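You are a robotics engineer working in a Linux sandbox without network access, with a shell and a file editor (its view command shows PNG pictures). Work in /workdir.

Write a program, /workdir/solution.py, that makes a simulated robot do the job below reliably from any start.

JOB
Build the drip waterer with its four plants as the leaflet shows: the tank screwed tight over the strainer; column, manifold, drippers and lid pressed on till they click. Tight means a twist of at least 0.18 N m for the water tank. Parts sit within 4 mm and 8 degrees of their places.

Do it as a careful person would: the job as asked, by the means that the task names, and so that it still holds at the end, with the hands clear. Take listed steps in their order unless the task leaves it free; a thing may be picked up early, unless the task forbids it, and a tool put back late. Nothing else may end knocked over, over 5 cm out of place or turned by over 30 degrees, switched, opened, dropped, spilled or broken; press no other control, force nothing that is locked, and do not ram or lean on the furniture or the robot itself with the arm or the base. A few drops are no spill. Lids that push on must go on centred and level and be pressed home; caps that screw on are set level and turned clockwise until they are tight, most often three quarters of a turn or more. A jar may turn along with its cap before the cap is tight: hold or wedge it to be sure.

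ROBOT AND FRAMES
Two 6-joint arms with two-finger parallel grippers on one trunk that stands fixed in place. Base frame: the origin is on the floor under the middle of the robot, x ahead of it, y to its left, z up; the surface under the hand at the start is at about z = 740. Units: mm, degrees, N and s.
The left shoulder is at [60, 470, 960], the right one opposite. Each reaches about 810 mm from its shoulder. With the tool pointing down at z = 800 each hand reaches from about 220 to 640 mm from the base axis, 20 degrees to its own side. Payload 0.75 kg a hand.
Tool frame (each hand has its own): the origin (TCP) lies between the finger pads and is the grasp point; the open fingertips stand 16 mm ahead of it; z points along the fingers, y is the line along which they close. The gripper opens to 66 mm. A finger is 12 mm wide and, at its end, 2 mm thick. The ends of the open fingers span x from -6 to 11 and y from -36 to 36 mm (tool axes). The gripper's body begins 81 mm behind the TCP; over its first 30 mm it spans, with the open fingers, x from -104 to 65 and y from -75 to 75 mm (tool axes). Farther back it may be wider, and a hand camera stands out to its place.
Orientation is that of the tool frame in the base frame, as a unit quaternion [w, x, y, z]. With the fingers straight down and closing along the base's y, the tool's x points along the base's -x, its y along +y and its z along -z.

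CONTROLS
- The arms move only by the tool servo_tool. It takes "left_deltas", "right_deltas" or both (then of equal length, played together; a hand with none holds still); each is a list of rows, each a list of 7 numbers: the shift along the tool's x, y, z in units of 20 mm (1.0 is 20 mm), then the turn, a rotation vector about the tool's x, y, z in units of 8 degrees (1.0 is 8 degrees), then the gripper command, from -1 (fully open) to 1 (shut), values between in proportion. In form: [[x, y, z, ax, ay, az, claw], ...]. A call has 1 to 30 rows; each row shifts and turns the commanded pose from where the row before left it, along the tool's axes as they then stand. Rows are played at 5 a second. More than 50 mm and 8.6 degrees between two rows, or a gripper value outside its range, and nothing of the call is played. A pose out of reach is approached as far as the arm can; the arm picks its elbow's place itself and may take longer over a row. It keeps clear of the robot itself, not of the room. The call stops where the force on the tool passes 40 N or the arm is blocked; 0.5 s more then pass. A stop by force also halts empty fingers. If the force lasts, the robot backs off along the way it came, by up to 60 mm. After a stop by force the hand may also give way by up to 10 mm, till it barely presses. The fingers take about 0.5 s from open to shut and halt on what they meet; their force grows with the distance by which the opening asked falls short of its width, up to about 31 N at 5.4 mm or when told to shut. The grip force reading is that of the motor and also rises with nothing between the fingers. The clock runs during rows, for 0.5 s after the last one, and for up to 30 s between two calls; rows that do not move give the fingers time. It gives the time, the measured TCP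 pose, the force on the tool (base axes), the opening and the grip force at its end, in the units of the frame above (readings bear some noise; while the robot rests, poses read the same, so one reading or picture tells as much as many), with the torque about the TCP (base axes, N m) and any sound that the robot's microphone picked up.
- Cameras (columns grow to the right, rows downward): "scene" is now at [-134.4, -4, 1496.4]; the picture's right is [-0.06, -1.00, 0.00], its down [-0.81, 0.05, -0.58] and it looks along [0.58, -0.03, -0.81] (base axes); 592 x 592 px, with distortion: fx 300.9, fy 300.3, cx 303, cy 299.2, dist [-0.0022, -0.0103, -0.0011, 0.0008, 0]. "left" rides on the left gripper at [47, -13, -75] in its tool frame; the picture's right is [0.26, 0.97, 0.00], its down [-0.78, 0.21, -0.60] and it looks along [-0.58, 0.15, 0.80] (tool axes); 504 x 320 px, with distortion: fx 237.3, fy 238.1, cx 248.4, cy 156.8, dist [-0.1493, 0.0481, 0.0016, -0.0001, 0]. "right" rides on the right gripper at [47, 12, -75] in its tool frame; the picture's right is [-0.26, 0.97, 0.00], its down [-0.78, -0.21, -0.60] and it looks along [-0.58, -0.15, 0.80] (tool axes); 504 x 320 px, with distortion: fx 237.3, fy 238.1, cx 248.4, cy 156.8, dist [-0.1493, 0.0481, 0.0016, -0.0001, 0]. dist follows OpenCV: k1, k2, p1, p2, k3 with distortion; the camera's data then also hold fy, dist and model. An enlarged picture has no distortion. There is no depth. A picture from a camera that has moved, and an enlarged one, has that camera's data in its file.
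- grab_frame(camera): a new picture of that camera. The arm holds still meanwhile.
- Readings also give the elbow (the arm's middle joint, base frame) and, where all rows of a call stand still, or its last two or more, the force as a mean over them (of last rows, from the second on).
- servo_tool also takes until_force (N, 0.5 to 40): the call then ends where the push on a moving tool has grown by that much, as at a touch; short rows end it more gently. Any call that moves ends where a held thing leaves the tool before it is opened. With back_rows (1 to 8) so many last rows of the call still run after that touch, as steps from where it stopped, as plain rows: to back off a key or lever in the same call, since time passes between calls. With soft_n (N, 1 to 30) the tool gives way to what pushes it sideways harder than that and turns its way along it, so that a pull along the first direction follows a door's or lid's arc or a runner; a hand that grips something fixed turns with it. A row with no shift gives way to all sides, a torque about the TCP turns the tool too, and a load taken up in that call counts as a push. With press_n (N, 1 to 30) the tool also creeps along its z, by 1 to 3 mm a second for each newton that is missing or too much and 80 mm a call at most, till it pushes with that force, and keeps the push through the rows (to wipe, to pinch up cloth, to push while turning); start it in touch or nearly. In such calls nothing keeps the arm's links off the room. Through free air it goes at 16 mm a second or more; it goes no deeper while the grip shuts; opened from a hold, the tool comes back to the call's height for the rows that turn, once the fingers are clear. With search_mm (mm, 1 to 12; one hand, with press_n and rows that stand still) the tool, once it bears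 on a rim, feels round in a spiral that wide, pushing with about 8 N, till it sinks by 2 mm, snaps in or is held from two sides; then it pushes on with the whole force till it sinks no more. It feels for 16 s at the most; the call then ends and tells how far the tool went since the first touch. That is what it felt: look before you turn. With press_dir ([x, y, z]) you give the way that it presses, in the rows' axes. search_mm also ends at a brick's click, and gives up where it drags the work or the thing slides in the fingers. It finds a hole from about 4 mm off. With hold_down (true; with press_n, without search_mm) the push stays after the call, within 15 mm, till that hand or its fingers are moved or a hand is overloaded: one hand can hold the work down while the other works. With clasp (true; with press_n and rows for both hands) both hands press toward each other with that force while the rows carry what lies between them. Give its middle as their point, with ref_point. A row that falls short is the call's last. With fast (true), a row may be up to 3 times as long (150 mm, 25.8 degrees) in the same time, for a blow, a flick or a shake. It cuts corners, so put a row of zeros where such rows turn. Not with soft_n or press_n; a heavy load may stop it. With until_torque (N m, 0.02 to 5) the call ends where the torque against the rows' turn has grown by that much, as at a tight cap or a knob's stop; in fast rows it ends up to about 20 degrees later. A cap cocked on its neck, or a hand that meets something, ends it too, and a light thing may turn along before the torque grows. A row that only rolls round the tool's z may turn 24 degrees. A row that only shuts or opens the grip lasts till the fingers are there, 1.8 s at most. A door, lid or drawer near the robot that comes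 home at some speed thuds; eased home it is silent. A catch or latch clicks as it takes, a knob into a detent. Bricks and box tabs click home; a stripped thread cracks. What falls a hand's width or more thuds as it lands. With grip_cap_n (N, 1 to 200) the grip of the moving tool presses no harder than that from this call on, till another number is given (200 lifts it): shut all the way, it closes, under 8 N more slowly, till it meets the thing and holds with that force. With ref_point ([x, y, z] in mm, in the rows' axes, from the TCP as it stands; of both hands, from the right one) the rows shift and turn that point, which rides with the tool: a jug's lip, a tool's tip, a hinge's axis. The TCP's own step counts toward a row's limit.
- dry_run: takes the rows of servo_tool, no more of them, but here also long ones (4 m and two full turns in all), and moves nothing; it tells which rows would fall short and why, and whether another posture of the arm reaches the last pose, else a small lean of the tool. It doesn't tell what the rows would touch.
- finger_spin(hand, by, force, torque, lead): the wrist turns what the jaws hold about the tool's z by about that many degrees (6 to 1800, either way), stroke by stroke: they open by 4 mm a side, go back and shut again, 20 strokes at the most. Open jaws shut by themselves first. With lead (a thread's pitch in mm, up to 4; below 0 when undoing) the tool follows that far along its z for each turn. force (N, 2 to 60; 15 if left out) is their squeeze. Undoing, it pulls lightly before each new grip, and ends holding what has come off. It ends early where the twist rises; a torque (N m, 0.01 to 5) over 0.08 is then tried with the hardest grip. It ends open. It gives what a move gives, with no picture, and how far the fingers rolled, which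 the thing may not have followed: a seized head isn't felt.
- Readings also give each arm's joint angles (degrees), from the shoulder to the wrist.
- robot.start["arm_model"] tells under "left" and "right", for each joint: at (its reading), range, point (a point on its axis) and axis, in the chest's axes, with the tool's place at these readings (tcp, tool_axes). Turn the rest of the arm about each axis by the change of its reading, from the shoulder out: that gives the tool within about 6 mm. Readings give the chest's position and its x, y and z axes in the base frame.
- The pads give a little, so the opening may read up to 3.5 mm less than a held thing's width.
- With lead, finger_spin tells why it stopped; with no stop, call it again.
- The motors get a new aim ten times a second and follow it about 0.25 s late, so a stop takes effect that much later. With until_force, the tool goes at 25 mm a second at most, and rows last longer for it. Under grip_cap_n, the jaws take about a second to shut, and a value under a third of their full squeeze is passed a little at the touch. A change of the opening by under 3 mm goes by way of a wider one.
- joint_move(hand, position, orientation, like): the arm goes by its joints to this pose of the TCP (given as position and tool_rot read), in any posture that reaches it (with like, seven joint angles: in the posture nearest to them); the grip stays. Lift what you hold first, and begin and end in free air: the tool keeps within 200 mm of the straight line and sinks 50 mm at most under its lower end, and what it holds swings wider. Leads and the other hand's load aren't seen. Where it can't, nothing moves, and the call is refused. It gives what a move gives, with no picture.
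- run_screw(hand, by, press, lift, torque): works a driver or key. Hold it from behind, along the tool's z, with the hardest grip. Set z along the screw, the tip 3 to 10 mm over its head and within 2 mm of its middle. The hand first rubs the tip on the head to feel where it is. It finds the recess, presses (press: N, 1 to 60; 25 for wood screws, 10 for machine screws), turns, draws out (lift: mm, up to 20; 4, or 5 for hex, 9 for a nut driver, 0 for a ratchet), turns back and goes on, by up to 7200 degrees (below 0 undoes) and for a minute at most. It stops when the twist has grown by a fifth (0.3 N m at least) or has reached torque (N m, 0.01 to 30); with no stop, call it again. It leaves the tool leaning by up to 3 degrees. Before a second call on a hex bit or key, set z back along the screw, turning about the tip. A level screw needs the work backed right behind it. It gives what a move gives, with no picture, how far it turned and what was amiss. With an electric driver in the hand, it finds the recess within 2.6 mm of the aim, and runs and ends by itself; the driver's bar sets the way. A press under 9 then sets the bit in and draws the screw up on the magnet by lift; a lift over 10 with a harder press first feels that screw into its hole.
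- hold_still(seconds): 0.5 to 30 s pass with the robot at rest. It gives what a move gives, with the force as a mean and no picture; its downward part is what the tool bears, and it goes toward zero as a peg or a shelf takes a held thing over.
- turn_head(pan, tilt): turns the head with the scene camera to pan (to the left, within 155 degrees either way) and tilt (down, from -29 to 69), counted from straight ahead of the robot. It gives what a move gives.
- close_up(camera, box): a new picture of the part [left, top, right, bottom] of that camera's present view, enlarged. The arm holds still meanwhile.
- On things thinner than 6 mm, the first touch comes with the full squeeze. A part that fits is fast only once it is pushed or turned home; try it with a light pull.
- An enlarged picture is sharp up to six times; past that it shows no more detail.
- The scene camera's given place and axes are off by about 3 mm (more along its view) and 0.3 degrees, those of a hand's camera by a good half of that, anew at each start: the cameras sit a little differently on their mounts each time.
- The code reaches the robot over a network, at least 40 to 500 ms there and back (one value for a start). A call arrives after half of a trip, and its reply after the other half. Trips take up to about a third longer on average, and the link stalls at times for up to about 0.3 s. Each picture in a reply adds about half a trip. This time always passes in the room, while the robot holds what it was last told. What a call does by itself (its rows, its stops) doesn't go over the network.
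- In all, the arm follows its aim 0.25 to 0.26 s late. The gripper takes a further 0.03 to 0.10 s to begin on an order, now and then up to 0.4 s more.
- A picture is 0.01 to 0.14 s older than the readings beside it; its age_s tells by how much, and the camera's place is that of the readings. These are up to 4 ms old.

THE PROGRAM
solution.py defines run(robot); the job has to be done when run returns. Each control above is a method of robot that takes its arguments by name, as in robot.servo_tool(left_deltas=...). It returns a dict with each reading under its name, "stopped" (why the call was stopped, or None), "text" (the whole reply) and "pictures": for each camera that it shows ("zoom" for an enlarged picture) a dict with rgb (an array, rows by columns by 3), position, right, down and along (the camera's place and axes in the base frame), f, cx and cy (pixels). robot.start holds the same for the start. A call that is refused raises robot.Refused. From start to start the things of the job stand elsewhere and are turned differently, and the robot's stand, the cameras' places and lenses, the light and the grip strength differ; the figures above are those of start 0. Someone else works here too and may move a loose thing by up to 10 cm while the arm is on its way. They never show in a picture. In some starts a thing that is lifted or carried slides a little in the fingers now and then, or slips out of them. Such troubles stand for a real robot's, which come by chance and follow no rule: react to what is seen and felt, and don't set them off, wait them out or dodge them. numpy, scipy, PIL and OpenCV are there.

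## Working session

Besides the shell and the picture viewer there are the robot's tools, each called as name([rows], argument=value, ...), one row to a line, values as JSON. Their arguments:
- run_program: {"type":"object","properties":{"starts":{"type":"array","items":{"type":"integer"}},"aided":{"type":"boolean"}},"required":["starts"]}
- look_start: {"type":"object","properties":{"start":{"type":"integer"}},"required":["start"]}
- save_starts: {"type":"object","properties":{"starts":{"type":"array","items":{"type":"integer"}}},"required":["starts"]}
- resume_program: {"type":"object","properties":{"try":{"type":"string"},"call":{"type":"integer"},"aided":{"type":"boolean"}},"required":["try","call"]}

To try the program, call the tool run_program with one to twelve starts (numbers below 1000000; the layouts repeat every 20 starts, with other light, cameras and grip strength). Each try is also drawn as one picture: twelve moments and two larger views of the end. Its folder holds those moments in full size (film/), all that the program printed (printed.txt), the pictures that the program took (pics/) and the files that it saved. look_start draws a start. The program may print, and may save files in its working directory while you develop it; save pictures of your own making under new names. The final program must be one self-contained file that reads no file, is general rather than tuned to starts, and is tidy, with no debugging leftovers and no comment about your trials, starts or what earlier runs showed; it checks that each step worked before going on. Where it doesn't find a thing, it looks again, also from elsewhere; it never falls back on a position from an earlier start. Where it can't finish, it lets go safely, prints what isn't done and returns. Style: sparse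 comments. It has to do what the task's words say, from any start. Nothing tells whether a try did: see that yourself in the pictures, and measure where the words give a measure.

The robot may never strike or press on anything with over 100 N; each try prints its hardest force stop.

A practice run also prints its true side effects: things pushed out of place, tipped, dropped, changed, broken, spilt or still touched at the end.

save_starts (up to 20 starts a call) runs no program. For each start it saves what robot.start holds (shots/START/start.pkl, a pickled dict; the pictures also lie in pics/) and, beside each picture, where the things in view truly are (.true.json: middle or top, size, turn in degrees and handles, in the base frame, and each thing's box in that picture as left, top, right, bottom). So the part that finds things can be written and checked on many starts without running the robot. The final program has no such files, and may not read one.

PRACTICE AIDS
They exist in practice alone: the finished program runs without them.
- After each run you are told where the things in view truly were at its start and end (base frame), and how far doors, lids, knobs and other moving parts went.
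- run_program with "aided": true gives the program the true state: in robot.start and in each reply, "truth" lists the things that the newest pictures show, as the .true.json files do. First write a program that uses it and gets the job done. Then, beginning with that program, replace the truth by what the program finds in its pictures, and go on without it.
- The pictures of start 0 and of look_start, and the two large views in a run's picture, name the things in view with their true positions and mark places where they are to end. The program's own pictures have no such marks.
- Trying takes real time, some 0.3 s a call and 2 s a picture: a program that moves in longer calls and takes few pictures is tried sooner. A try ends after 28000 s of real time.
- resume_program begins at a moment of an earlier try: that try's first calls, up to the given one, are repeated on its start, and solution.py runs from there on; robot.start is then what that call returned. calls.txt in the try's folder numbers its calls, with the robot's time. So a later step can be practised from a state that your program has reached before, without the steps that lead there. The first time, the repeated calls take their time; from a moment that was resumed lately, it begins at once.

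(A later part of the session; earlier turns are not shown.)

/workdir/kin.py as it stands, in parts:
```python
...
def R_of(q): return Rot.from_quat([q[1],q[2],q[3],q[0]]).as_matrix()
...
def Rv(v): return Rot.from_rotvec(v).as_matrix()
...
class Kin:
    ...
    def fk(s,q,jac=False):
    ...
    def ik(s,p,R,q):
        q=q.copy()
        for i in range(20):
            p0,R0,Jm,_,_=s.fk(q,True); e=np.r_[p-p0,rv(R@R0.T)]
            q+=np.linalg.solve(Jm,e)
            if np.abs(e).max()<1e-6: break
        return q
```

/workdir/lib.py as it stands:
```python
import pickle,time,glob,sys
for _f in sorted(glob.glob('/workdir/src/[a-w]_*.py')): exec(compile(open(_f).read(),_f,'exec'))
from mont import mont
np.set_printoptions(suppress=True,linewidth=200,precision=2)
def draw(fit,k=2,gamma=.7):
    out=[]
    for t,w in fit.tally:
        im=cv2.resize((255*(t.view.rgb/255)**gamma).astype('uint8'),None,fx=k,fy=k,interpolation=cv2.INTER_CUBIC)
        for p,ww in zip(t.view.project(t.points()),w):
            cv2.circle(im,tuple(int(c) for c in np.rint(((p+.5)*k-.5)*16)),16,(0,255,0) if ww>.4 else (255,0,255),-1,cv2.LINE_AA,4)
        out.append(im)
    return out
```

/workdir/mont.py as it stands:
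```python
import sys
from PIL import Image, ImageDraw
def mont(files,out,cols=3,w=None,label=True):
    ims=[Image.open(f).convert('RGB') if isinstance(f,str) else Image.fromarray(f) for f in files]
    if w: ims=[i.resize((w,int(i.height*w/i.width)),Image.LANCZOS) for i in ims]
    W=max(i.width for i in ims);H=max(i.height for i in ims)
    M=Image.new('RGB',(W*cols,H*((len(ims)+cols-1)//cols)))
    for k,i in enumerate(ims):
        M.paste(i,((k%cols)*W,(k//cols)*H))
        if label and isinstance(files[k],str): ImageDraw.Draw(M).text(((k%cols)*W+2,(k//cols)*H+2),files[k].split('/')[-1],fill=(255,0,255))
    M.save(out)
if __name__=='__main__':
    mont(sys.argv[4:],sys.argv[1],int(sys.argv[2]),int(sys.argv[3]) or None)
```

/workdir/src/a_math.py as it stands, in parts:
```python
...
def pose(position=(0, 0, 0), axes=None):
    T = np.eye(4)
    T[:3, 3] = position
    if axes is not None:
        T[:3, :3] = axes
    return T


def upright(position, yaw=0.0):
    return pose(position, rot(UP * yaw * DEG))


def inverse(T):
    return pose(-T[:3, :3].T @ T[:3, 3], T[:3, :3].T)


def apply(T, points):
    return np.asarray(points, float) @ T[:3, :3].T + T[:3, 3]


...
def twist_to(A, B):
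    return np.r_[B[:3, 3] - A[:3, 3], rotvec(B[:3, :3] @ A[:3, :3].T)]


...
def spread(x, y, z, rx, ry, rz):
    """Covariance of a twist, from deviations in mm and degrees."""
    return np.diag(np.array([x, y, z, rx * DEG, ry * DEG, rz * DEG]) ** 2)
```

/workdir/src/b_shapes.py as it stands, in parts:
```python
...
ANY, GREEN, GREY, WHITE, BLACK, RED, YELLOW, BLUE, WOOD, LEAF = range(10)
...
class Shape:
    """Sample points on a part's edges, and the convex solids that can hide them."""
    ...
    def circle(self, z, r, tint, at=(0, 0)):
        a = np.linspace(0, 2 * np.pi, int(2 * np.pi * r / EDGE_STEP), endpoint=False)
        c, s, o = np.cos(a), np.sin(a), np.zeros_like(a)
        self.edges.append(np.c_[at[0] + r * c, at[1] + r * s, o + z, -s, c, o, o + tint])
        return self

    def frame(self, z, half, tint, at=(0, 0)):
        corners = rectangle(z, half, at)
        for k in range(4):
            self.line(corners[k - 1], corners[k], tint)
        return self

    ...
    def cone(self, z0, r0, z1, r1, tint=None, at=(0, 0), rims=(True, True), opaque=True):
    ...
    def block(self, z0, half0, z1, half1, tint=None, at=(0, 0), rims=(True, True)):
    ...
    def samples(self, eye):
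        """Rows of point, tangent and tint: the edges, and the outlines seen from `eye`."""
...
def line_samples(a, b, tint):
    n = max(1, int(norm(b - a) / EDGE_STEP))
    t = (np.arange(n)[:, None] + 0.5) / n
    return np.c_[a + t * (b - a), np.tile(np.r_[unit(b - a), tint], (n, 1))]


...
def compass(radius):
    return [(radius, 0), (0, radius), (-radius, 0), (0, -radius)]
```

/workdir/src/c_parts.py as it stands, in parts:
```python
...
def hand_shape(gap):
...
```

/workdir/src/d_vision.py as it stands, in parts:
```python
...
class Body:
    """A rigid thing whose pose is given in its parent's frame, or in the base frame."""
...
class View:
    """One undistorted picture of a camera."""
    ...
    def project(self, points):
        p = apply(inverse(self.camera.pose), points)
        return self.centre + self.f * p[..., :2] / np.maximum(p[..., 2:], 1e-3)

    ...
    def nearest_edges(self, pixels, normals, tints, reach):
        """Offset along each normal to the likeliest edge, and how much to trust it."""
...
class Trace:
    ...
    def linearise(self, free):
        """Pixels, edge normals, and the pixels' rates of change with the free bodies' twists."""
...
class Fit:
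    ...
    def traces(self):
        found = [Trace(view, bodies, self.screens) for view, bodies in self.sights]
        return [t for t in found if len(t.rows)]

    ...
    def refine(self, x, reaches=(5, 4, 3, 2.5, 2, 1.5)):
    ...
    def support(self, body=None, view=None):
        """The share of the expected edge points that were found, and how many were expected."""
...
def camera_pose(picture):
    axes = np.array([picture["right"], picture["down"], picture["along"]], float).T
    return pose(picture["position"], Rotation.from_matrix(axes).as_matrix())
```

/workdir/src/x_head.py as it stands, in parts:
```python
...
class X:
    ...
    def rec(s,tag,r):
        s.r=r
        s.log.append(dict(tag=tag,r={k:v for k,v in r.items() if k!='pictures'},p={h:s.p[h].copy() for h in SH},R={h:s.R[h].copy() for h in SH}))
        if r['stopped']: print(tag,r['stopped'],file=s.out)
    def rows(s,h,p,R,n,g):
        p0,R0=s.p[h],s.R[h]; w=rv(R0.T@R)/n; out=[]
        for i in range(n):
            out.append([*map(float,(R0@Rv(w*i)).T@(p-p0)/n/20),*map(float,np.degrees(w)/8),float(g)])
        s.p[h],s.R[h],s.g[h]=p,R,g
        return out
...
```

View /workdir/v/a.png

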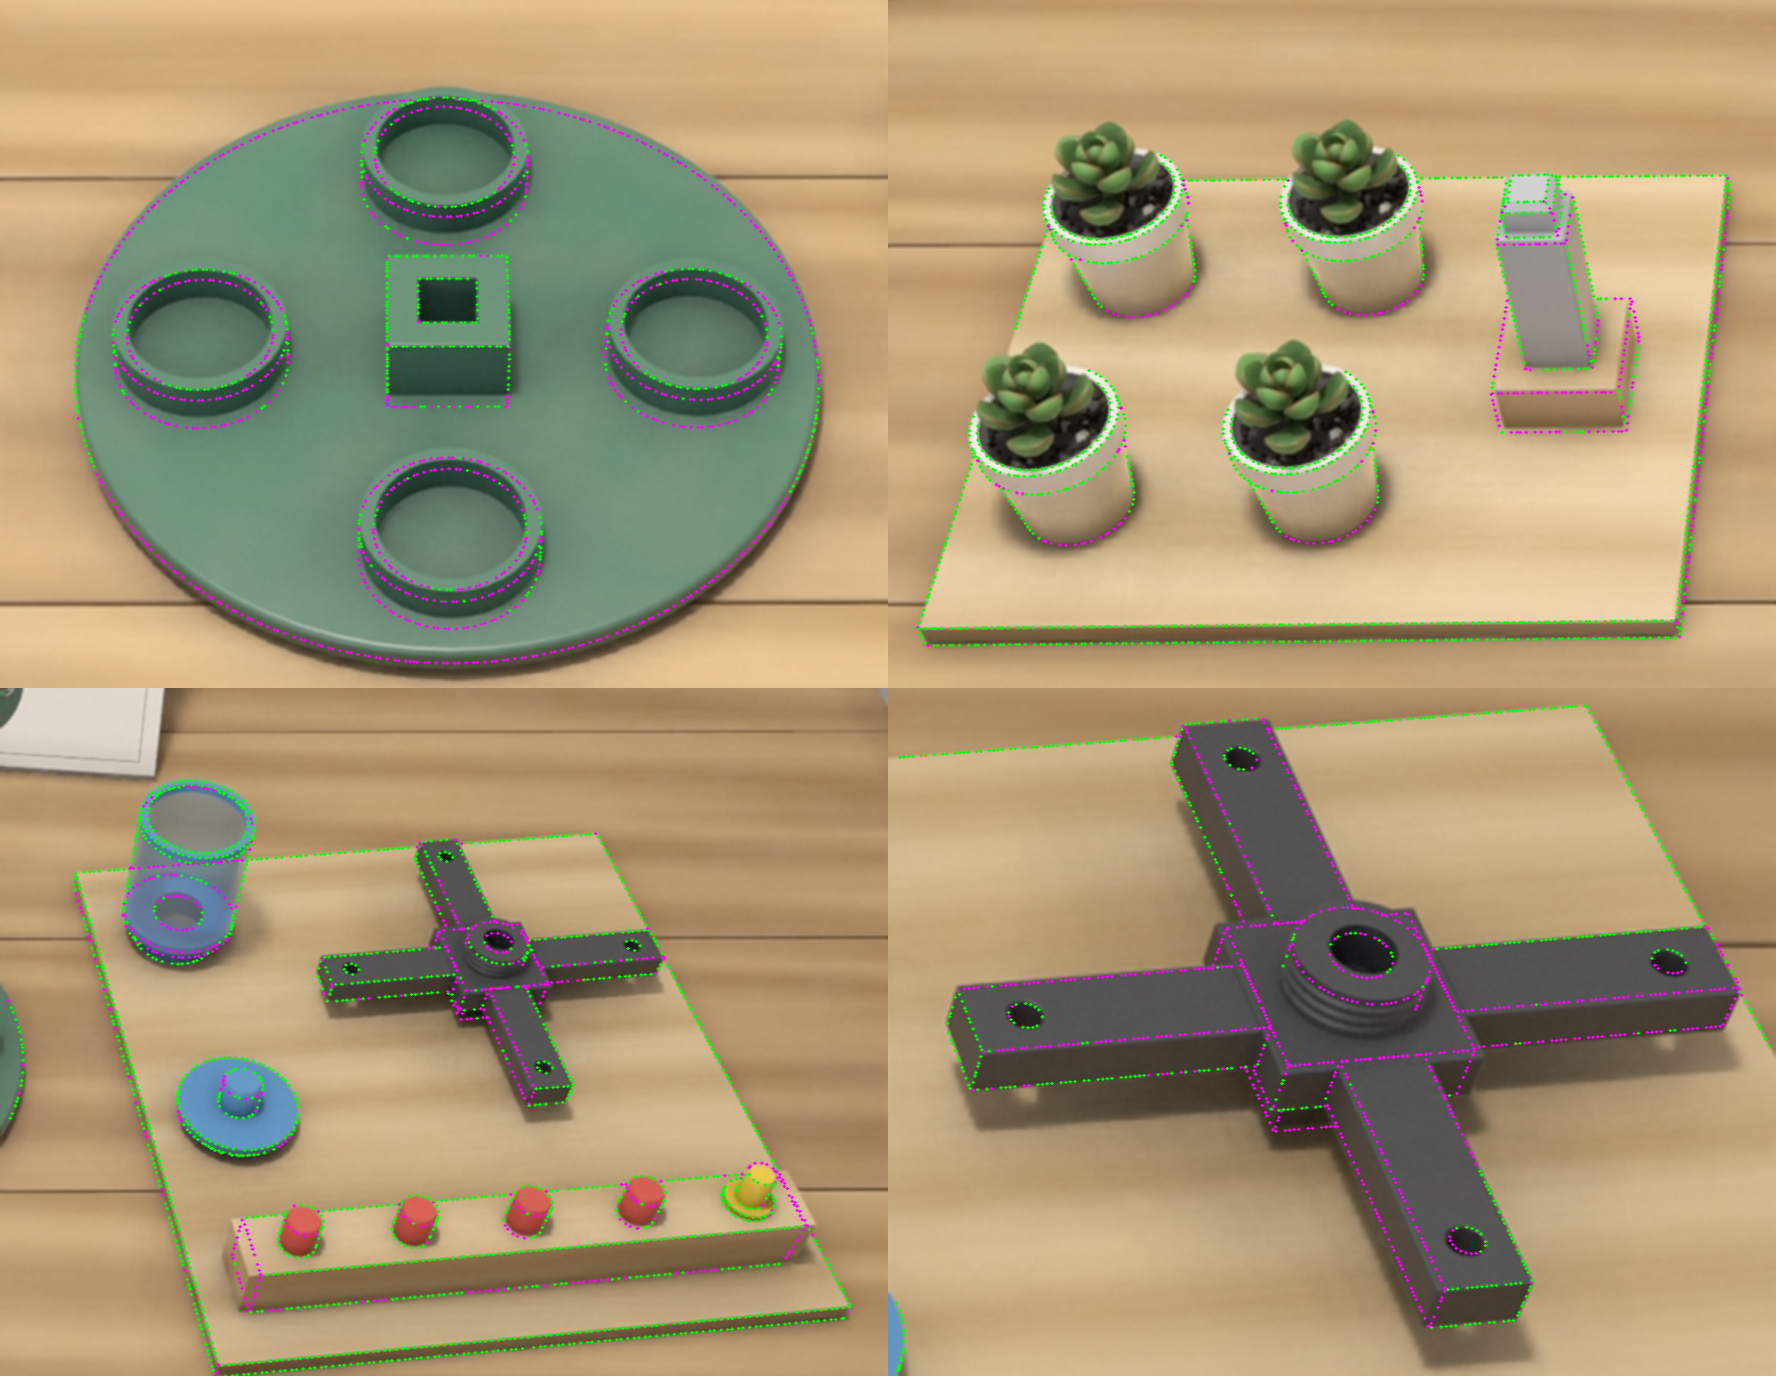

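```bash
cd /workdir; sed -i 's/n = max(1, int(norm(b - a) \/ EDGE_STEP))/n = max(1, round(norm(b - a) \/ EDGE_STEP))/' src/b_shapes.py
cat > pshapes.py <<'EOF'
from lib import *
import os,json
PAR=json.load(open('par.json')) if os.path.exists('par.json') else {}
def P(n,v=None):
    return PAR.setdefault(n,v)
def base_shape():
    z=P('b.z',14); zr=P('b.zr',24); ro=P('b.ro',24.5)
    s = Shape().cone(0, 106, P('b.ze',13), P('b.R',105.6), GREEN, rims=(False, True))
    s.block(z, P('b.h',17), 34, P('b.h'), GREEN).frame(34, P('b.hole',8.4), GREEN)
    for at in compass(P('b.c',70)):
        s.cone(z, ro, zr, ro, GREEN, at).circle(zr, P('b.ri',20.7), GREEN, at)
    return s
def column_shape():
    t=P('c.t',8); c=P('c.c',6)
    s = Shape().block(0, P('c.c0',6), P('c.z0',3), t, GREY).block(P('c.z0'), t, P('c.z1',18), t, GREY, rims=(False, False))
    return s.block(P('c.z1'), P('c.h',11), P('c.z2',80), P('c.h'), GREY).block(P('c.z2'), t, P('c.z3',89), t, GREY).block(P('c.z3'), t, 92, c, GREY, rims=(False, True))
def pot_shape():
    z1=P('p.z1',33); z2=P('p.z2',42)
    s = Shape().cone(0, P('p.r0',17.5), z1, P('p.r1',21.5), ANY, rims=(True, False)).cone(z1, P('p.R',23), z2, P('p.R'), WHITE)
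    return s.circle(z2, P('p.ri',20.5), WHITE).cone(44, 19, 68, 17)
def manifold_shape():
    z1=P('m.z1',14); z2=P('m.z2',28); w=P('m.w',9.7)
    s = Shape().block(0, P('m.h0',14), z1, P('m.h0'), BLACK, rims=(True, False)).block(z1, P('m.h1',21.5), z2, P('m.h1'), BLACK)
    for at in compass(51):
        half = (P('m.l',31), w) if at[0] else (w, P('m.l'))
        s.block(P('m.za',16), half, z2, half, BLACK, at)
    for at in compass(P('m.c',70)):
        s.circle(z2, P('m.hole',3.7), BLACK, at)
    return s.cone(z2, P('m.rn',15), 38, P('m.rn'), BLACK, rims=(False, True)).circle(38, P('m.ri',7.2), BLACK)
def dripper_shape():
    r=P('d.r',3.2)
    s = Shape().cone(0, P('d.r0',1), P('d.z0',8), r, BLACK, rims=(False, False)).cone(P('d.z0'), r, 26, r, BLACK, rims=(False, False))
    return s.cone(P('d.z1',26), P('d.R',8), P('d.z2',42), P('d.R'), RED)
def strainer_shape():
    r=P('s.r',6)
    s = Shape().cone(0, P('s.r0',4), P('s.z0',4), r, ANY, rims=(True, False)).cone(P('s.z0'), r, 17, r, ANY, rims=(False, False))
    return s.cone(P('s.z1',17), P('s.R',10.5), P('s.z2',20), P('s.R'), YELLOW).cone(P('s.z2'), P('s.k',6), P('s.z3',36.5), P('s.k'), YELLOW)
def tank_shape():
    z1=P('t.z1',12); z2=P('t.z2',16); R=P('t.R',27); z3=P('t.z3',76)
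    s = Shape().cone(0, P('t.r0',20), z1, P('t.r0'), BLUE, rims=(True, False)).cone(z1, P('t.R1',27), z2, P('t.R1'), BLUE)
    s.circle(z2, P('t.hole',12), BLUE).circle(P('t.z4',80), P('t.ri',23.7), BLUE)
    return s.cone(z3, R, P('t.z4'), R, BLUE, opaque=False).cone(z2, P('t.w',27), z3, P('t.w'), ANY, rims=(False, False), opaque=False)
def lid_shape():
    z1=P('l.z1',10); z2=P('l.z2',14)
    s = Shape().cone(0, P('l.r0',20), P('l.z0',5), P('l.r1',23.5), BLUE).cone(P('l.z0'),P('l.r1'),z1,P('l.r1'),BLUE,rims=(False,False))
    return s.cone(z1, P('l.R',27.5), z2, P('l.R'), BLUE).cone(z2, P('l.k',9), P('l.z3',28), P('l.k'), BLUE)
def pot_board_shape():
    h=(P('pb.x',100), P('pb.y',120))
    return Shape().block(0, h, P('bz',9), h, WOOD).block(P('bz'), P('pb.h',20), P('pb.z',29), P('pb.h'), WOOD, (0, -75))
def parts_board_shape():
    h=(P('qb.x',150), P('qb.y',140)); r=(P('qb.a',15), P('qb.b',125))
    s = Shape().block(0, h, P('bz',9), h, WOOD)
    return s.block(P('bz'), r, P('qb.z',37), r, WOOD, (-110, 0))
SH={'potted jade plant':pot_shape,'yellow strainer':strainer_shape,'square column':column_shape,'cross manifold':manifold_shape,'red dripper':dripper_shape,'water tank':tank_shape,'tank lid':lid_shape,'waterer parts board':parts_board_shape,'waterer base':base_shape,'waterer pot board':pot_board_shape}
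def world(truth):
    return [Body(t['name'],SH[t['name']](),upright([*t['centre'][:2],t['foot_top_z'][0]],t['yaw']+90)) for t in truth if t['name'] in SH]
def undist(p):
    if 'dist' not in p: return p
    K=np.array([[p['f'],0,p['cx']-PIXEL_ORIGIN],[0,p['fy'],p['cy']-PIXEL_ORIGIN],[0,0,1]]); K2=K.copy(); K2[1,1]=p['f']
    return {**p,'rgb':cv2.undistort(p['rgb'],K,np.array(p['dist']),None,K2)}
from scipy.spatial import cKDTree
USE={}
for _n,_f in SH.items():
    _f()
def dim_system(fits,reach=4):
    """normal equations in shape params, poses marginalised"""
    names=list(PAR); n=len(names); A=np.zeros((n,n)); b=np.zeros(n); pert={}
    eye=np.array([100.,30,50])
    for nm,fn in SH.items():
        s0=fn().samples(eye)
        for i,k in enumerate(names):
            if k.split('.')[0] not in {'potted jade plant':['p'],'yellow strainer':['s'],'square column':['c'],'cross manifold':['m'],'red dripper':['d'],'water tank':['t'],'tank lid':['l'],'waterer parts board':['qb','bz'],'waterer base':['b'],'waterer pot board':['pb','bz']}[nm]: continue
            for eps in (1e-5,-1e-5):
                v=PAR[k]; PAR[k]=v+eps; sh=fn(); PAR[k]=v
                if len(sh.samples(eye))==len(s0): pert.setdefault(nm,[]).append((i,eps,sh)); break
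    for f in fits:
        m=f.root.shape[1]; H=np.zeros((m+n,m+n)); g=np.zeros(m+n); H[:m,:m]=np.eye(m); g[:m]=-f.x
        for t in f.traces():
            px,nr,rate=t.linearise(f.free); off,tr=t.view.nearest_edges(px,nr,t.tints,reach); w=tr*np.maximum(1-(off/(reach+.5))**2,0)**2
            J=np.zeros((len(px),m+n)); J[:,:m]=np.einsum('ni,nij->nj',nr,rate)@f.root
            for k,body in enumerate(t.bodies):
                sel=np.flatnonzero(t.owner==k)
                if not len(sel) or body.name not in pert: continue
                e=apply(inverse(body.pose),t.view.camera.at); s0=body.shape.samples(e); idx=cKDTree(s0[:,:6]).query(t.rows[sel,:6])[1]
                for i,eps,sh in pert[body.name]:
                    s1=sh.samples(e)
                    if len(s1)==len(s0): J[sel,m+i]=((t.view.project(apply(body.pose,s1[idx,:3]))-t.view.project(apply(body.pose,s0[idx,:3])))*nr[sel]).sum(1)/eps
            H+=J.T@(J*w[:,None]); g+=J.T@(w*off)
        X=np.linalg.solve(H[:m,:m],np.c_[H[:m,m:],g[:m]]); A+=H[m:,m:]-H[m:,:m]@X[:,:-1]; b+=g[m:]-H[m:,:m]@X[:,-1]
    A+=np.eye(n)*2
    d=np.linalg.solve(A,b); sd=np.sqrt(np.diag(np.linalg.inv(A)))
    for k,x in zip(names,d): PAR[k]+=float(x)
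    return dict(zip(names,sd))
def iterate(fits,n=4,reach=4):
    for it in range(n):
        sd=dim_system(fits,reach if it<n-1 else 2.5)
        new={k:fn() for k,fn in SH.items()}
        for f in fits:
            for v,bs in f.sights:
                for b in bs:
                    if b.name in new: b.shape=new[b.name]
            f.refine(f.x,(3,2))
    print(' '.join(f'{k}={PAR[k]:.2f}'+('?' if sd[k]>.15 else '') for k in sorted(PAR)))
EOF
cat > t1.py <<'EOF'
from pshapes import *
def survey(log,pics):
    W=world(log[0]['r']['truth'])
    cam=Body('scene',local=camera_pose(pics[1]['pic']))
    V=[View(cam,p['pic']) for p in pics[1:7] if p['cam']=='scene']
    f=Fit([(v,W) for v in V[:3]],{cam:spread(3,3,3,.3,.3,.3)})
    f=Fit([(v,W) for v in V],{cam:spread(3,3,3,.3,.3,.3),**{b:spread(.3,.3,0,0,0,.3) for b in W if 'base' not in b.name}},search=False)
    return W,cam,f
def tool(r,h):
    q=r[h+'_tool_rot']; return pose(r[h+'_position'],Rotation.from_quat([*q[1:],q[0]]).as_matrix())
if __name__=='__main__':
  fits=[];rec=[]
  for s in [8,0]:
    log,pics=pickle.load(open(f'runs/006_start{s}/log.pkl','rb'))
    W,cam,f=survey(log,pics); fits.append(f)
    for p in pics:
        if p['tag']!='view': continue
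        h=p['cam']; r=log[0]['r']; mount=inverse(tool(r,h))@camera_pose(pickle.load(open(f'shots/{s}/start.pkl','rb'))['pictures'][h])
        T=camera_pose(p['pic'])@inverse(mount)
        hand=Body('hand',hand_shape(66),T); hand.halo=2; c=Body('cam',None,mount,hand)
        t=time.time(); f=Fit([(View(c,undist(p['pic'])),W)],{hand:spread(7,7,7,3,3,3)},[hand]); fits.append(f); f.sights[0][0].blurred={};f.sights[0][0].oriented=f.sights[0][0].tints=None
        rec.append((s,h,T,hand,f,log[p['i']]))
  iterate([f for f in fits if f.support()[0]>.45])
  out=[]
  for s,h,T,hand,f,l in rec:
    d=twist_to(T,hand.pose); out.append((s,h,T,hand.pose,f.support(),f.information,l))
  pickle.dump(out,open('cal.pkl','wb'))
  for s,h,T,Tt,su,_,l in out[::3]:
    d=twist_to(T,Tt); print(s,h[0],d[:3].round(1),(d[3:]/DEG).round(1),round(su[0],2))
  print(sorted(round(float(o[4][0]),2) for o in out)[:8])
EOF
time python3 t1.py
```

```text
b.R=105.33 b.c=70.02 b.h=16.97 b.hole=8.09 b.ri=20.22 b.ro=24.44 b.z=12.21 b.ze=11.49 b.zr=23.91 bz=8.58 c.c=6.03 c.c0=6.00? c.h=10.85 c.t=7.99 c.z0=3.00? c.z1=17.92 c.z2=79.52 c.z3=89.01 d.R=7.19 d.r=3.20? d.r0=1.00? d.z0=8.00? d.z1=25.63? d.z2=42.09 l.R=27.60 l.k=8.47 l.r0=18.76? l.r1=25.47? l.z0=7.98? l.z1=11.31 l.z2=12.48 l.z3=28.17 m.c=69.99 m.h0=13.81 m.h1=21.81 m.hole=3.82 m.l=30.83 m.ri=6.75 m.rn=15.18 m.w=9.88 m.z1=14.97 m.z2=26.61 m.za=15.30 p.R=22.95 p.r0=17.12 p.r1=21.65 p.ri=20.32 p.z1=32.10 p.z2=41.67 pb.h=19.80 pb.x=99.82 pb.y=119.87 pb.z=28.51 qb.a=14.80 qb.b=124.79 qb.x=149.89 qb.y=139.79 qb.z=36.79 s.R=10.44 s.k=5.72 s.r=6.00? s.r0=4.00? s.z0=4.00? s.z1=16.68? s.z2=19.40? s.z3=35.81? t.R=27.05 t.R1=26.99 t.hole=12.34 t.r0=20.33 t.ri=23.68 t.w=26.87 t.z1=13.47 t.z2=17.89 t.z3=74.97 t.z4=79.86
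8 r [ 1.1 -1.6  1.2] [-0.1  0.4 -0.3] 0.75
8 r [ 0.5 -1.7  0.1] [-0.1  0.3 -0.5] 0.8
8 r [ 0.4 -2.2 -0. ] [ 0.1  0.3 -0.3] 0.81
8 r [ 0.5 -2.   0.5] [-0.1  0.3 -0.5] 0.76
8 r [ 1.1 -1.5  0.3] [-0.   0.4 -0.4] 0.76
8 r [-0.1 -1.6 -0.5] [-0.1 -0.2 -0.4] 0.82
8 l [-2.  -0.9  5.7] [-1.8 -2.2  1.9] 0.82
8 l [-0.2 -0.8  1.3] [-0.9 -1.9  2.8] 0.77
8 l [-3.6 -7.2 -0.5] [-2.4 -1.9  0.7] 0.88
8 l [-0.6  3.4  4.4] [-0.7 -2.1  2.8] 0.83
8 l [-6.6 -6.9  2.3] [-2.8 -1.4  0. ] 0.85
0 r [ 2.1 -2.  -0.3] [-0.2  0.2 -2.1] 0.83
0 r [ 1.7 -1.7 -0.4] [-0.7  0.6 -1.9] 0.83
0 r [ 1.9 -1.5  0.5] [-1.   0.9 -1.9] 0.78
0 r [ 1.  -0.7 -0.8] [-0.5  1.5 -1.4] 0.83
0 r [ 2.1 -1.1  0.1] [-1.   1.  -1.9] 0.77
0 l [-0.9  2.3 -5.3] [ 0.8  1.  -0.6] 0.8
0 l [ 1.6  4.9 -4.1] [ 1.5 -0.1  0.5] 0.82
0 l [-0.8  4.9 -3.3] [ 1.1  0.8 -0.2] 0.78
0 l [-1.5  2.9 -4.2] [ 0.8  1.  -0.6] 0.79
0 l [-0.6  4.6 -3.2] [1.3 0.6 0. ] 0.84
0 l [ 0.1  5.2 -3.6] [1.3 0.5 0.2] 0.8
[0.72, 0.74, 0.75, 0.76, 0.76, 0.76, 0.76, 0.76]
real	0m37.192s
user	0m59.230s
sys	0m1.609s
```

```bash
cd /workdir
cat > t2.py <<'EOF'
from lib import *
from kin import Kin,J
C=pickle.load(open('cal.pkl','rb'))
def skew(v): return np.cross(np.eye(3),v)
for s in [8,0]:
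  for h in ['right','left']:
    k=Kin(pickle.load(open(f'shots/{s}/start.pkl','rb'))['arm_model'][h])
    rows={n:[] for n in ['off','tool','grav','world','dh']};Y=[]
    for s_,h_,T,Tt,su,I,l in C:
        if (s_,h_)!=(s,h): continue
        q=k.ik(T[:3,3],T[:3,:3],np.radians(np.array(l['r'][h+'_joint angles'])[J])); p,R,Jm,ax,pt=k.fk(q,True)
        ms=[(1,.8,.3*pt[1]+.7*pt[2]),(2,.35,(pt[2]+pt[3])/2),(3,.4,(pt[3]+pt[4])/2),(5,.7,p-110*R[:,2]-10*R[:,0])]
        tau=np.array([sum(ax[j]@np.cross(c-pt[j],[0,0,-9.81*m]) for i,m,c in ms if i>=j) for j in range(6)])/1000
        rows['off'].append(Jm*DEG*3); rows['grav'].append(Jm*tau*DEG); Z=np.zeros((3,3))
        rows['tool'].append(np.block([[R*5,Z],[Z,R*DEG*3]])); rows['world'].append(np.block([[np.eye(3)*5,-skew(p-pt[1])*DEG],[Z,np.eye(3)*DEG]]))
        Y.append(twist_to(T,Tt))
    Y=np.array(Y); w=np.tile([1/.3]*3+[1/(.1*DEG)]*3,len(Y))
    for use in [['tool'],['off'],['off','tool'],['off','tool','grav'],['off','tool','grav','world']]:
        A=np.hstack([np.vstack(rows[u]) for u in use]); x=np.linalg.solve((A.T*w**2)@A+np.eye(A.shape[1]),(A.T*w**2)@Y.ravel()); r=(Y.ravel()-A@x).reshape(-1,6)
        print(s,h,use,(np.sqrt((r**2).mean(0))/([1]*3+[DEG]*3)).round(2))
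        if len(use)==3: print('    off',x[:6]*3,'tool',x[6:9]*5,x[9:12]*3,'grav',x[12:])
EOF
python3 t2.py | tr -s ' '
```

```text
8 right ['tool'] [0.6 0.39 0.65 0.15 0.18 0.08]
8 right ['off'] [0.51 0.32 0.58 0.11 0.15 0.06]
8 right ['off', 'tool'] [0.21 0.24 0.63 0.11 0.12 0.06]
8 right ['off', 'tool', 'grav'] [0.2 0.25 0.6 0.1 0.12 0.06]
 off [-0.11 0.35 -0.12 0.01 0.2 0.19] tool [ 0.13 -0.72 -1.46] [-0.01 -0.07 0.19] grav [ 0. -0.03 0.03 -0.13 -0.32 -0.04]
8 right ['off', 'tool', 'grav', 'world'] [0.23 0.17 0.35 0.07 0.06 0.06]
8 left ['tool'] [3.71 2.8 2.06 1.44 1.1 1.05]
8 left ['off'] [1.31 1.54 1.27 0.21 0.37 0.3 ]
8 left ['off', 'tool'] [0.93 0.95 1.33 0.17 0.13 0.12]
8 left ['off', 'tool', 'grav'] [0.51 0.58 0.73 0.2 0.2 0.1 ]
 off [ 0.48 -1.62 -2.17 0.3 -3.49 0.58] tool [ 1.02 -1.1 0.39] [-0.42 -0.54 -0.58] grav [ 0. 0.02 1.35 1.48 -0.8 -0.65]
8 left ['off', 'tool', 'grav', 'world'] [0.21 0.19 0.22 0.04 0.05 0.06]
0 right ['tool'] [1.04 0.6 0.52 0.38 0.46 0.26]
0 right ['off'] [0.74 0.86 0.37 0.2 0.23 0.11]
0 right ['off', 'tool'] [0.32 0.36 0.53 0.07 0.1 0.04]
0 right ['off', 'tool', 'grav'] [0.28 0.3 0.33 0.08 0.1 0.04]
 off [-0.03 0.79 0.28 -0.46 0.81 1.04] tool [-0.99 -0.99 -2.13] [-0.2 0.15 1.04] grav [ 0. -0.03 -0.28 -0.4 -0.32 0.1 ]
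0 right ['off', 'tool', 'grav', 'world'] [0.18 0.2 0.25 0.05 0.07 0.04]
0 left ['tool'] [2.2 1.59 0.58 0.65 0.68 0.47]
0 left ['off'] [0.44 0.21 0.48 0.09 0.15 0.07]
0 left ['off', 'tool'] [0.22 0.25 0.45 0.06 0.07 0.04]
0 left ['off', 'tool', 'grav'] [0.18 0.23 0.36 0.07 0.06 0.04]
 off [-0.17 0.74 0.27 -0.36 1.49 -0.04] tool [ 0.89 0.4 -0.42] [-0.01 -0.12 0.04] grav [ 0. -0.01 -0.27 -0.18 0.13 -0.09]
0 left ['off', 'tool', 'grav', 'world'] [0.12 0.17 0.18 0.04 0.04 0.04]
```

```bash
cd /workdir
cat > t3.py <<'EOF'
from kin import *
for runs,h in [(['004_start0','006_start0'],'right'),(['006_start0'],'left'),(['006_start8'],'right'),(['006_start8'],'left')]:
  E=[];TA=[];G=[];DQ=[]
  for run in runs:
    log,_=pickle.load(open(f'runs/{run}/log.pkl','rb')); k=Kin(log[0]['r']['arm_model'][h]); last=None
    for l in log[2:]:
        r=l['r']; q=np.radians(np.array(r[h+'_joint angles'])[J]); qc=k.ik(l['p'][h],l['R'][h],q); qr=k.ik(np.array(r[h+'_position']),R_of(r[h+'_tool_rot']),q)
        if np.abs(qr-qc).max()>.06: continue
        if last is not None and np.abs(qc-last).max()<1e-6: continue
        dq=qc-last if last is not None else 0*qc; last=qc
        p,R,Jm,ax,pt=k.fk(qr,True)
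        ms=[(1,.8,.3*pt[1]+.7*pt[2]),(2,.35,(pt[2]+pt[3])/2),(3,.4,(pt[3]+pt[4])/2),(5,.7,p-110*R[:,2]-10*R[:,0])]
        G.append(np.array([sum(ax[j]@np.cross(c-pt[j],[0,0,-9.81*m]) for i,m,c in ms if i>=j) for j in range(6)])/1000)
        TA.append(Jm.T@np.r_[np.array(r[h+'_force'])/1000,r[h+'_torque']]); E.append(np.degrees(qr-qc)); DQ.append(np.degrees(dq))
  E,TA,G,DQ=map(np.array,(E,TA,G,DQ)); print(runs,h,len(E))
  for j in range(6):
    A=np.c_[E[:,j],G[:,j],np.ones(len(E))]; x=np.linalg.lstsq(A,TA[:,j],rcond=1e-6)[0]
    pos=DQ[:,j]>3;neg=DQ[:,j]<-3
    print(' j',j,'kp,g,c',x,'res %.2f'%np.std(TA[:,j]-A@x),'G %.1f..%.1f'%(G[:,j].min(),G[:,j].max()),'lag+ %.2f %.2f lag- %.2f %.2f'%(np.median(E[pos,j]),E[pos,j].std(),np.median(E[neg,j]),E[neg,j].std()),'tau+ %.2f tau- %.2f'%(np.median(TA[pos,j]),np.median(TA[neg,j])))
EOF
python3 t3.py | tr -s ' '
```

```text
['004_start0', '006_start0'] right 69
 j 0 kp,g,c [1.88 0. 0.05] res 0.70 G 0.0..0.0 lag+ -0.14 0.17 lag- 0.20 0.17 tau+ -0.60 tau- 0.26
 j 1 kp,g,c [ 1.24 0.34 -2.45] res 1.54 G 3.0..8.6 lag+ -0.28 0.34 lag- 1.73 0.86 tau+ 1.95 tau- 1.91
 j 2 kp,g,c [ 5.1 3.63 -11.67] res 2.75 G 2.4..3.5 lag+ -0.28 0.44 lag- -0.20 0.47 tau+ -3.11 tau- 6.22
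 j 3 kp,g,c [-0. 0.68 0. ] res 0.14 G -0.3..0.3 lag+ -0.28 0.26 lag- 0.16 0.61 tau+ -0.03 tau- -0.03
 j 4 kp,g,c [-0.98 -3.46 1.74] res 1.88 G -0.6..0.5 lag+ 0.08 0.37 lag- 0.36 0.42 tau+ 4.51 tau- -0.85
 j 5 kp,g,c [-0.01 -0.58 -0. ] res 0.06 G -0.0..0.0 lag+ -0.33 0.71 lag- 0.33 0.16 tau+ -0.00 tau- -0.01
['006_start0'] left 19
 j 0 kp,g,c [1.21 0. 0.3 ] res 1.19 G 0.0..0.0 lag+ -0.35 0.09 lag- 0.12 0.13 tau+ 0.00 tau- 0.21
 j 1 kp,g,c [ 0.05 0.26 -1.34] res 1.30 G 2.9..8.7 lag+ -0.72 0.17 lag- 1.46 0.26 tau+ 0.97 tau- 0.65
 j 2 kp,g,c [ 6.01 1.78 -7.49] res 2.67 G 2.4..3.5 lag+ -0.01 0.34 lag- 0.71 0.31 tau+ -2.88 tau- 5.17
 j 3 kp,g,c [ 0.27 0.77 -0.11] res 0.22 G -0.4..0.4 lag+ 0.32 0.29 lag- 0.64 0.21 tau+ 0.08 tau- -0.06
 j 4 kp,g,c [-2.59 1.13 0.78] res 2.54 G -0.6..0.4 lag+ -0.02 0.20 lag- 0.44 0.46 tau+ 3.41 tau- -1.24
 j 5 kp,g,c [-0.03 0.43 -0.02] res 0.03 G -0.0..0.0 lag+ -0.58 0.22 lag- -0.05 0.27 tau+ -0.00 tau- -0.03
['006_start8'] right 18
 j 0 kp,g,c [0.1 0. 0.03] res 1.05 G 0.0..0.0 lag+ -0.17 0.15 lag- 0.22 0.18 tau+ -0.48 tau- 0.27
 j 1 kp,g,c [-0.52 0.47 -1.59] res 1.00 G 3.0..8.6 lag+ -0.14 0.41 lag- 1.47 0.74 tau+ 3.14 tau- 0.88
 j 2 kp,g,c [ 2.03 31.56 -103.15] res 2.76 G 3.1..3.5 lag+ -0.52 0.44 lag- -0.29 0.75 tau+ -4.23 tau- 7.27
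 j 3 kp,g,c [-0.08 0.47 0.05] res 0.27 G -0.3..0.3 lag+ -0.02 0.42 lag- 0.19 0.24 tau+ 0.10 tau- -0.08
 j 4 kp,g,c [ -0.14 -24.64 5.62] res 2.70 G 0.1..0.4 lag+ 0.44 0.41 lag- 0.45 0.42 tau+ 5.47 tau- -2.31
 j 5 kp,g,c [-0.01 1.47 -0. ] res 0.04 G -0.0..0.0 lag+ -0.18 0.40 lag- 0.35 0.47 tau+ -0.02 tau- -0.00
['006_start8'] left 18
 j 0 kp,g,c [1.16 0. 0.14] res 1.20 G 0.0..0.0 lag+ -0.13 0.10 lag- 0.01 0.11 tau+ -0.04 tau- 0.01
 j 1 kp,g,c [-0.55 0.36 -1.4 ] res 1.32 G 2.9..8.7 lag+ -0.63 0.30 lag- 1.32 0.40 tau+ 1.92 tau- 1.23
 j 2 kp,g,c [ 4.46 18.37 -62.07] res 3.62 G 3.3..3.5 lag+ -0.07 0.37 lag- 0.54 0.51 tau+ -2.13 tau- 6.21
 j 3 kp,g,c [0.14 1.25 0.04] res 0.22 G -0.4..0.4 lag+ 0.42 0.25 lag- 0.29 0.19 tau+ 0.11 tau- 0.24
 j 4 kp,g,c [-1.56 -4.38 2.16] res 3.08 G 0.1..0.4 lag+ 0.02 0.31 lag- 0.45 0.26 tau+ 4.23 tau- -1.10
 j 5 kp,g,c [-0.04 -0.6 -0.03] res 0.05 G -0.0..0.0 lag+ -0.30 0.15 lag- 0.03 0.28 tau+ 0.01 tau- -0.06
```

```bash
cd /workdir; cat > t3.py <<'EOF'
from kin import *
h='right'
log,_=pickle.load(open(f'runs/004_start0/log.pkl','rb')); k=Kin(log[0]['r']['arm_model'][h]); E=[];F=[];TA=[]
for l in log[3:-12]:
    r=l['r']; q=np.radians(np.array(r[h+'_joint angles'])[J]); qc=k.ik(l['p'][h],l['R'][h],q); qr=k.ik(np.array(r[h+'_position']),R_of(r[h+'_tool_rot']),q)
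    p,R,Jm,ax,pt=k.fk(qr,True); E.append(np.degrees(qr-qc)); Z=Rv([0,0,-qr[0]]); f=np.array(r[h+'_force']);F.append(np.r_[Z@f,Z@r[h+'_torque']]); TA.append(Jm[:3].T@f/1000)
E,F,TA=map(np.array,(E,F,TA))
A=np.c_[E[:,[1,2,4]],np.ones(len(E))]
for n,y in [('Fr',F[:,0]),('Fz',F[:,2]),('Ty',F[:,4]),('t2',TA[:,1]),('t3',TA[:,2]),('t5',TA[:,4])]:
    x=np.linalg.lstsq(A,y,rcond=None)[0]; print(n,x,np.std(y-A@x).round(2),np.std(y).round(2))
A=np.c_[E[:,[0]],np.ones(len(E))]; x=np.linalg.lstsq(A,TA[:,0],rcond=None)[0]; print(x,np.std(TA[:,0]-A@x))
print((Z@Jm[:3]).round(0))
EOF
python3 t3.py | tr -s ' '
```

```text
Fr [ 9. -12.6 5.36 -6.59] 3.64 13.22
Fz [-4.73 -2.96 2. 1.64] 0.78 4.48
Ty [ 0.02 -0. 1.09 -0.18] 0.18 0.29
t2 [ 2.24 3.03 -1.7 -0.62] 0.68 2.13
t3 [-0.61 4.73 -2.18 1.03] 1.17 2.62
t5 [-0.48 2.06 -1. 0.59] 0.53 1.31
[2.27 0.16] 0.5637016663518992
[[ -1. -88. -283. 1. -130. 0.]
 [ 646. -0. -0. 35. 8. -0.]
 [ 0. -646. -410. 1. -151. 0.]]
```

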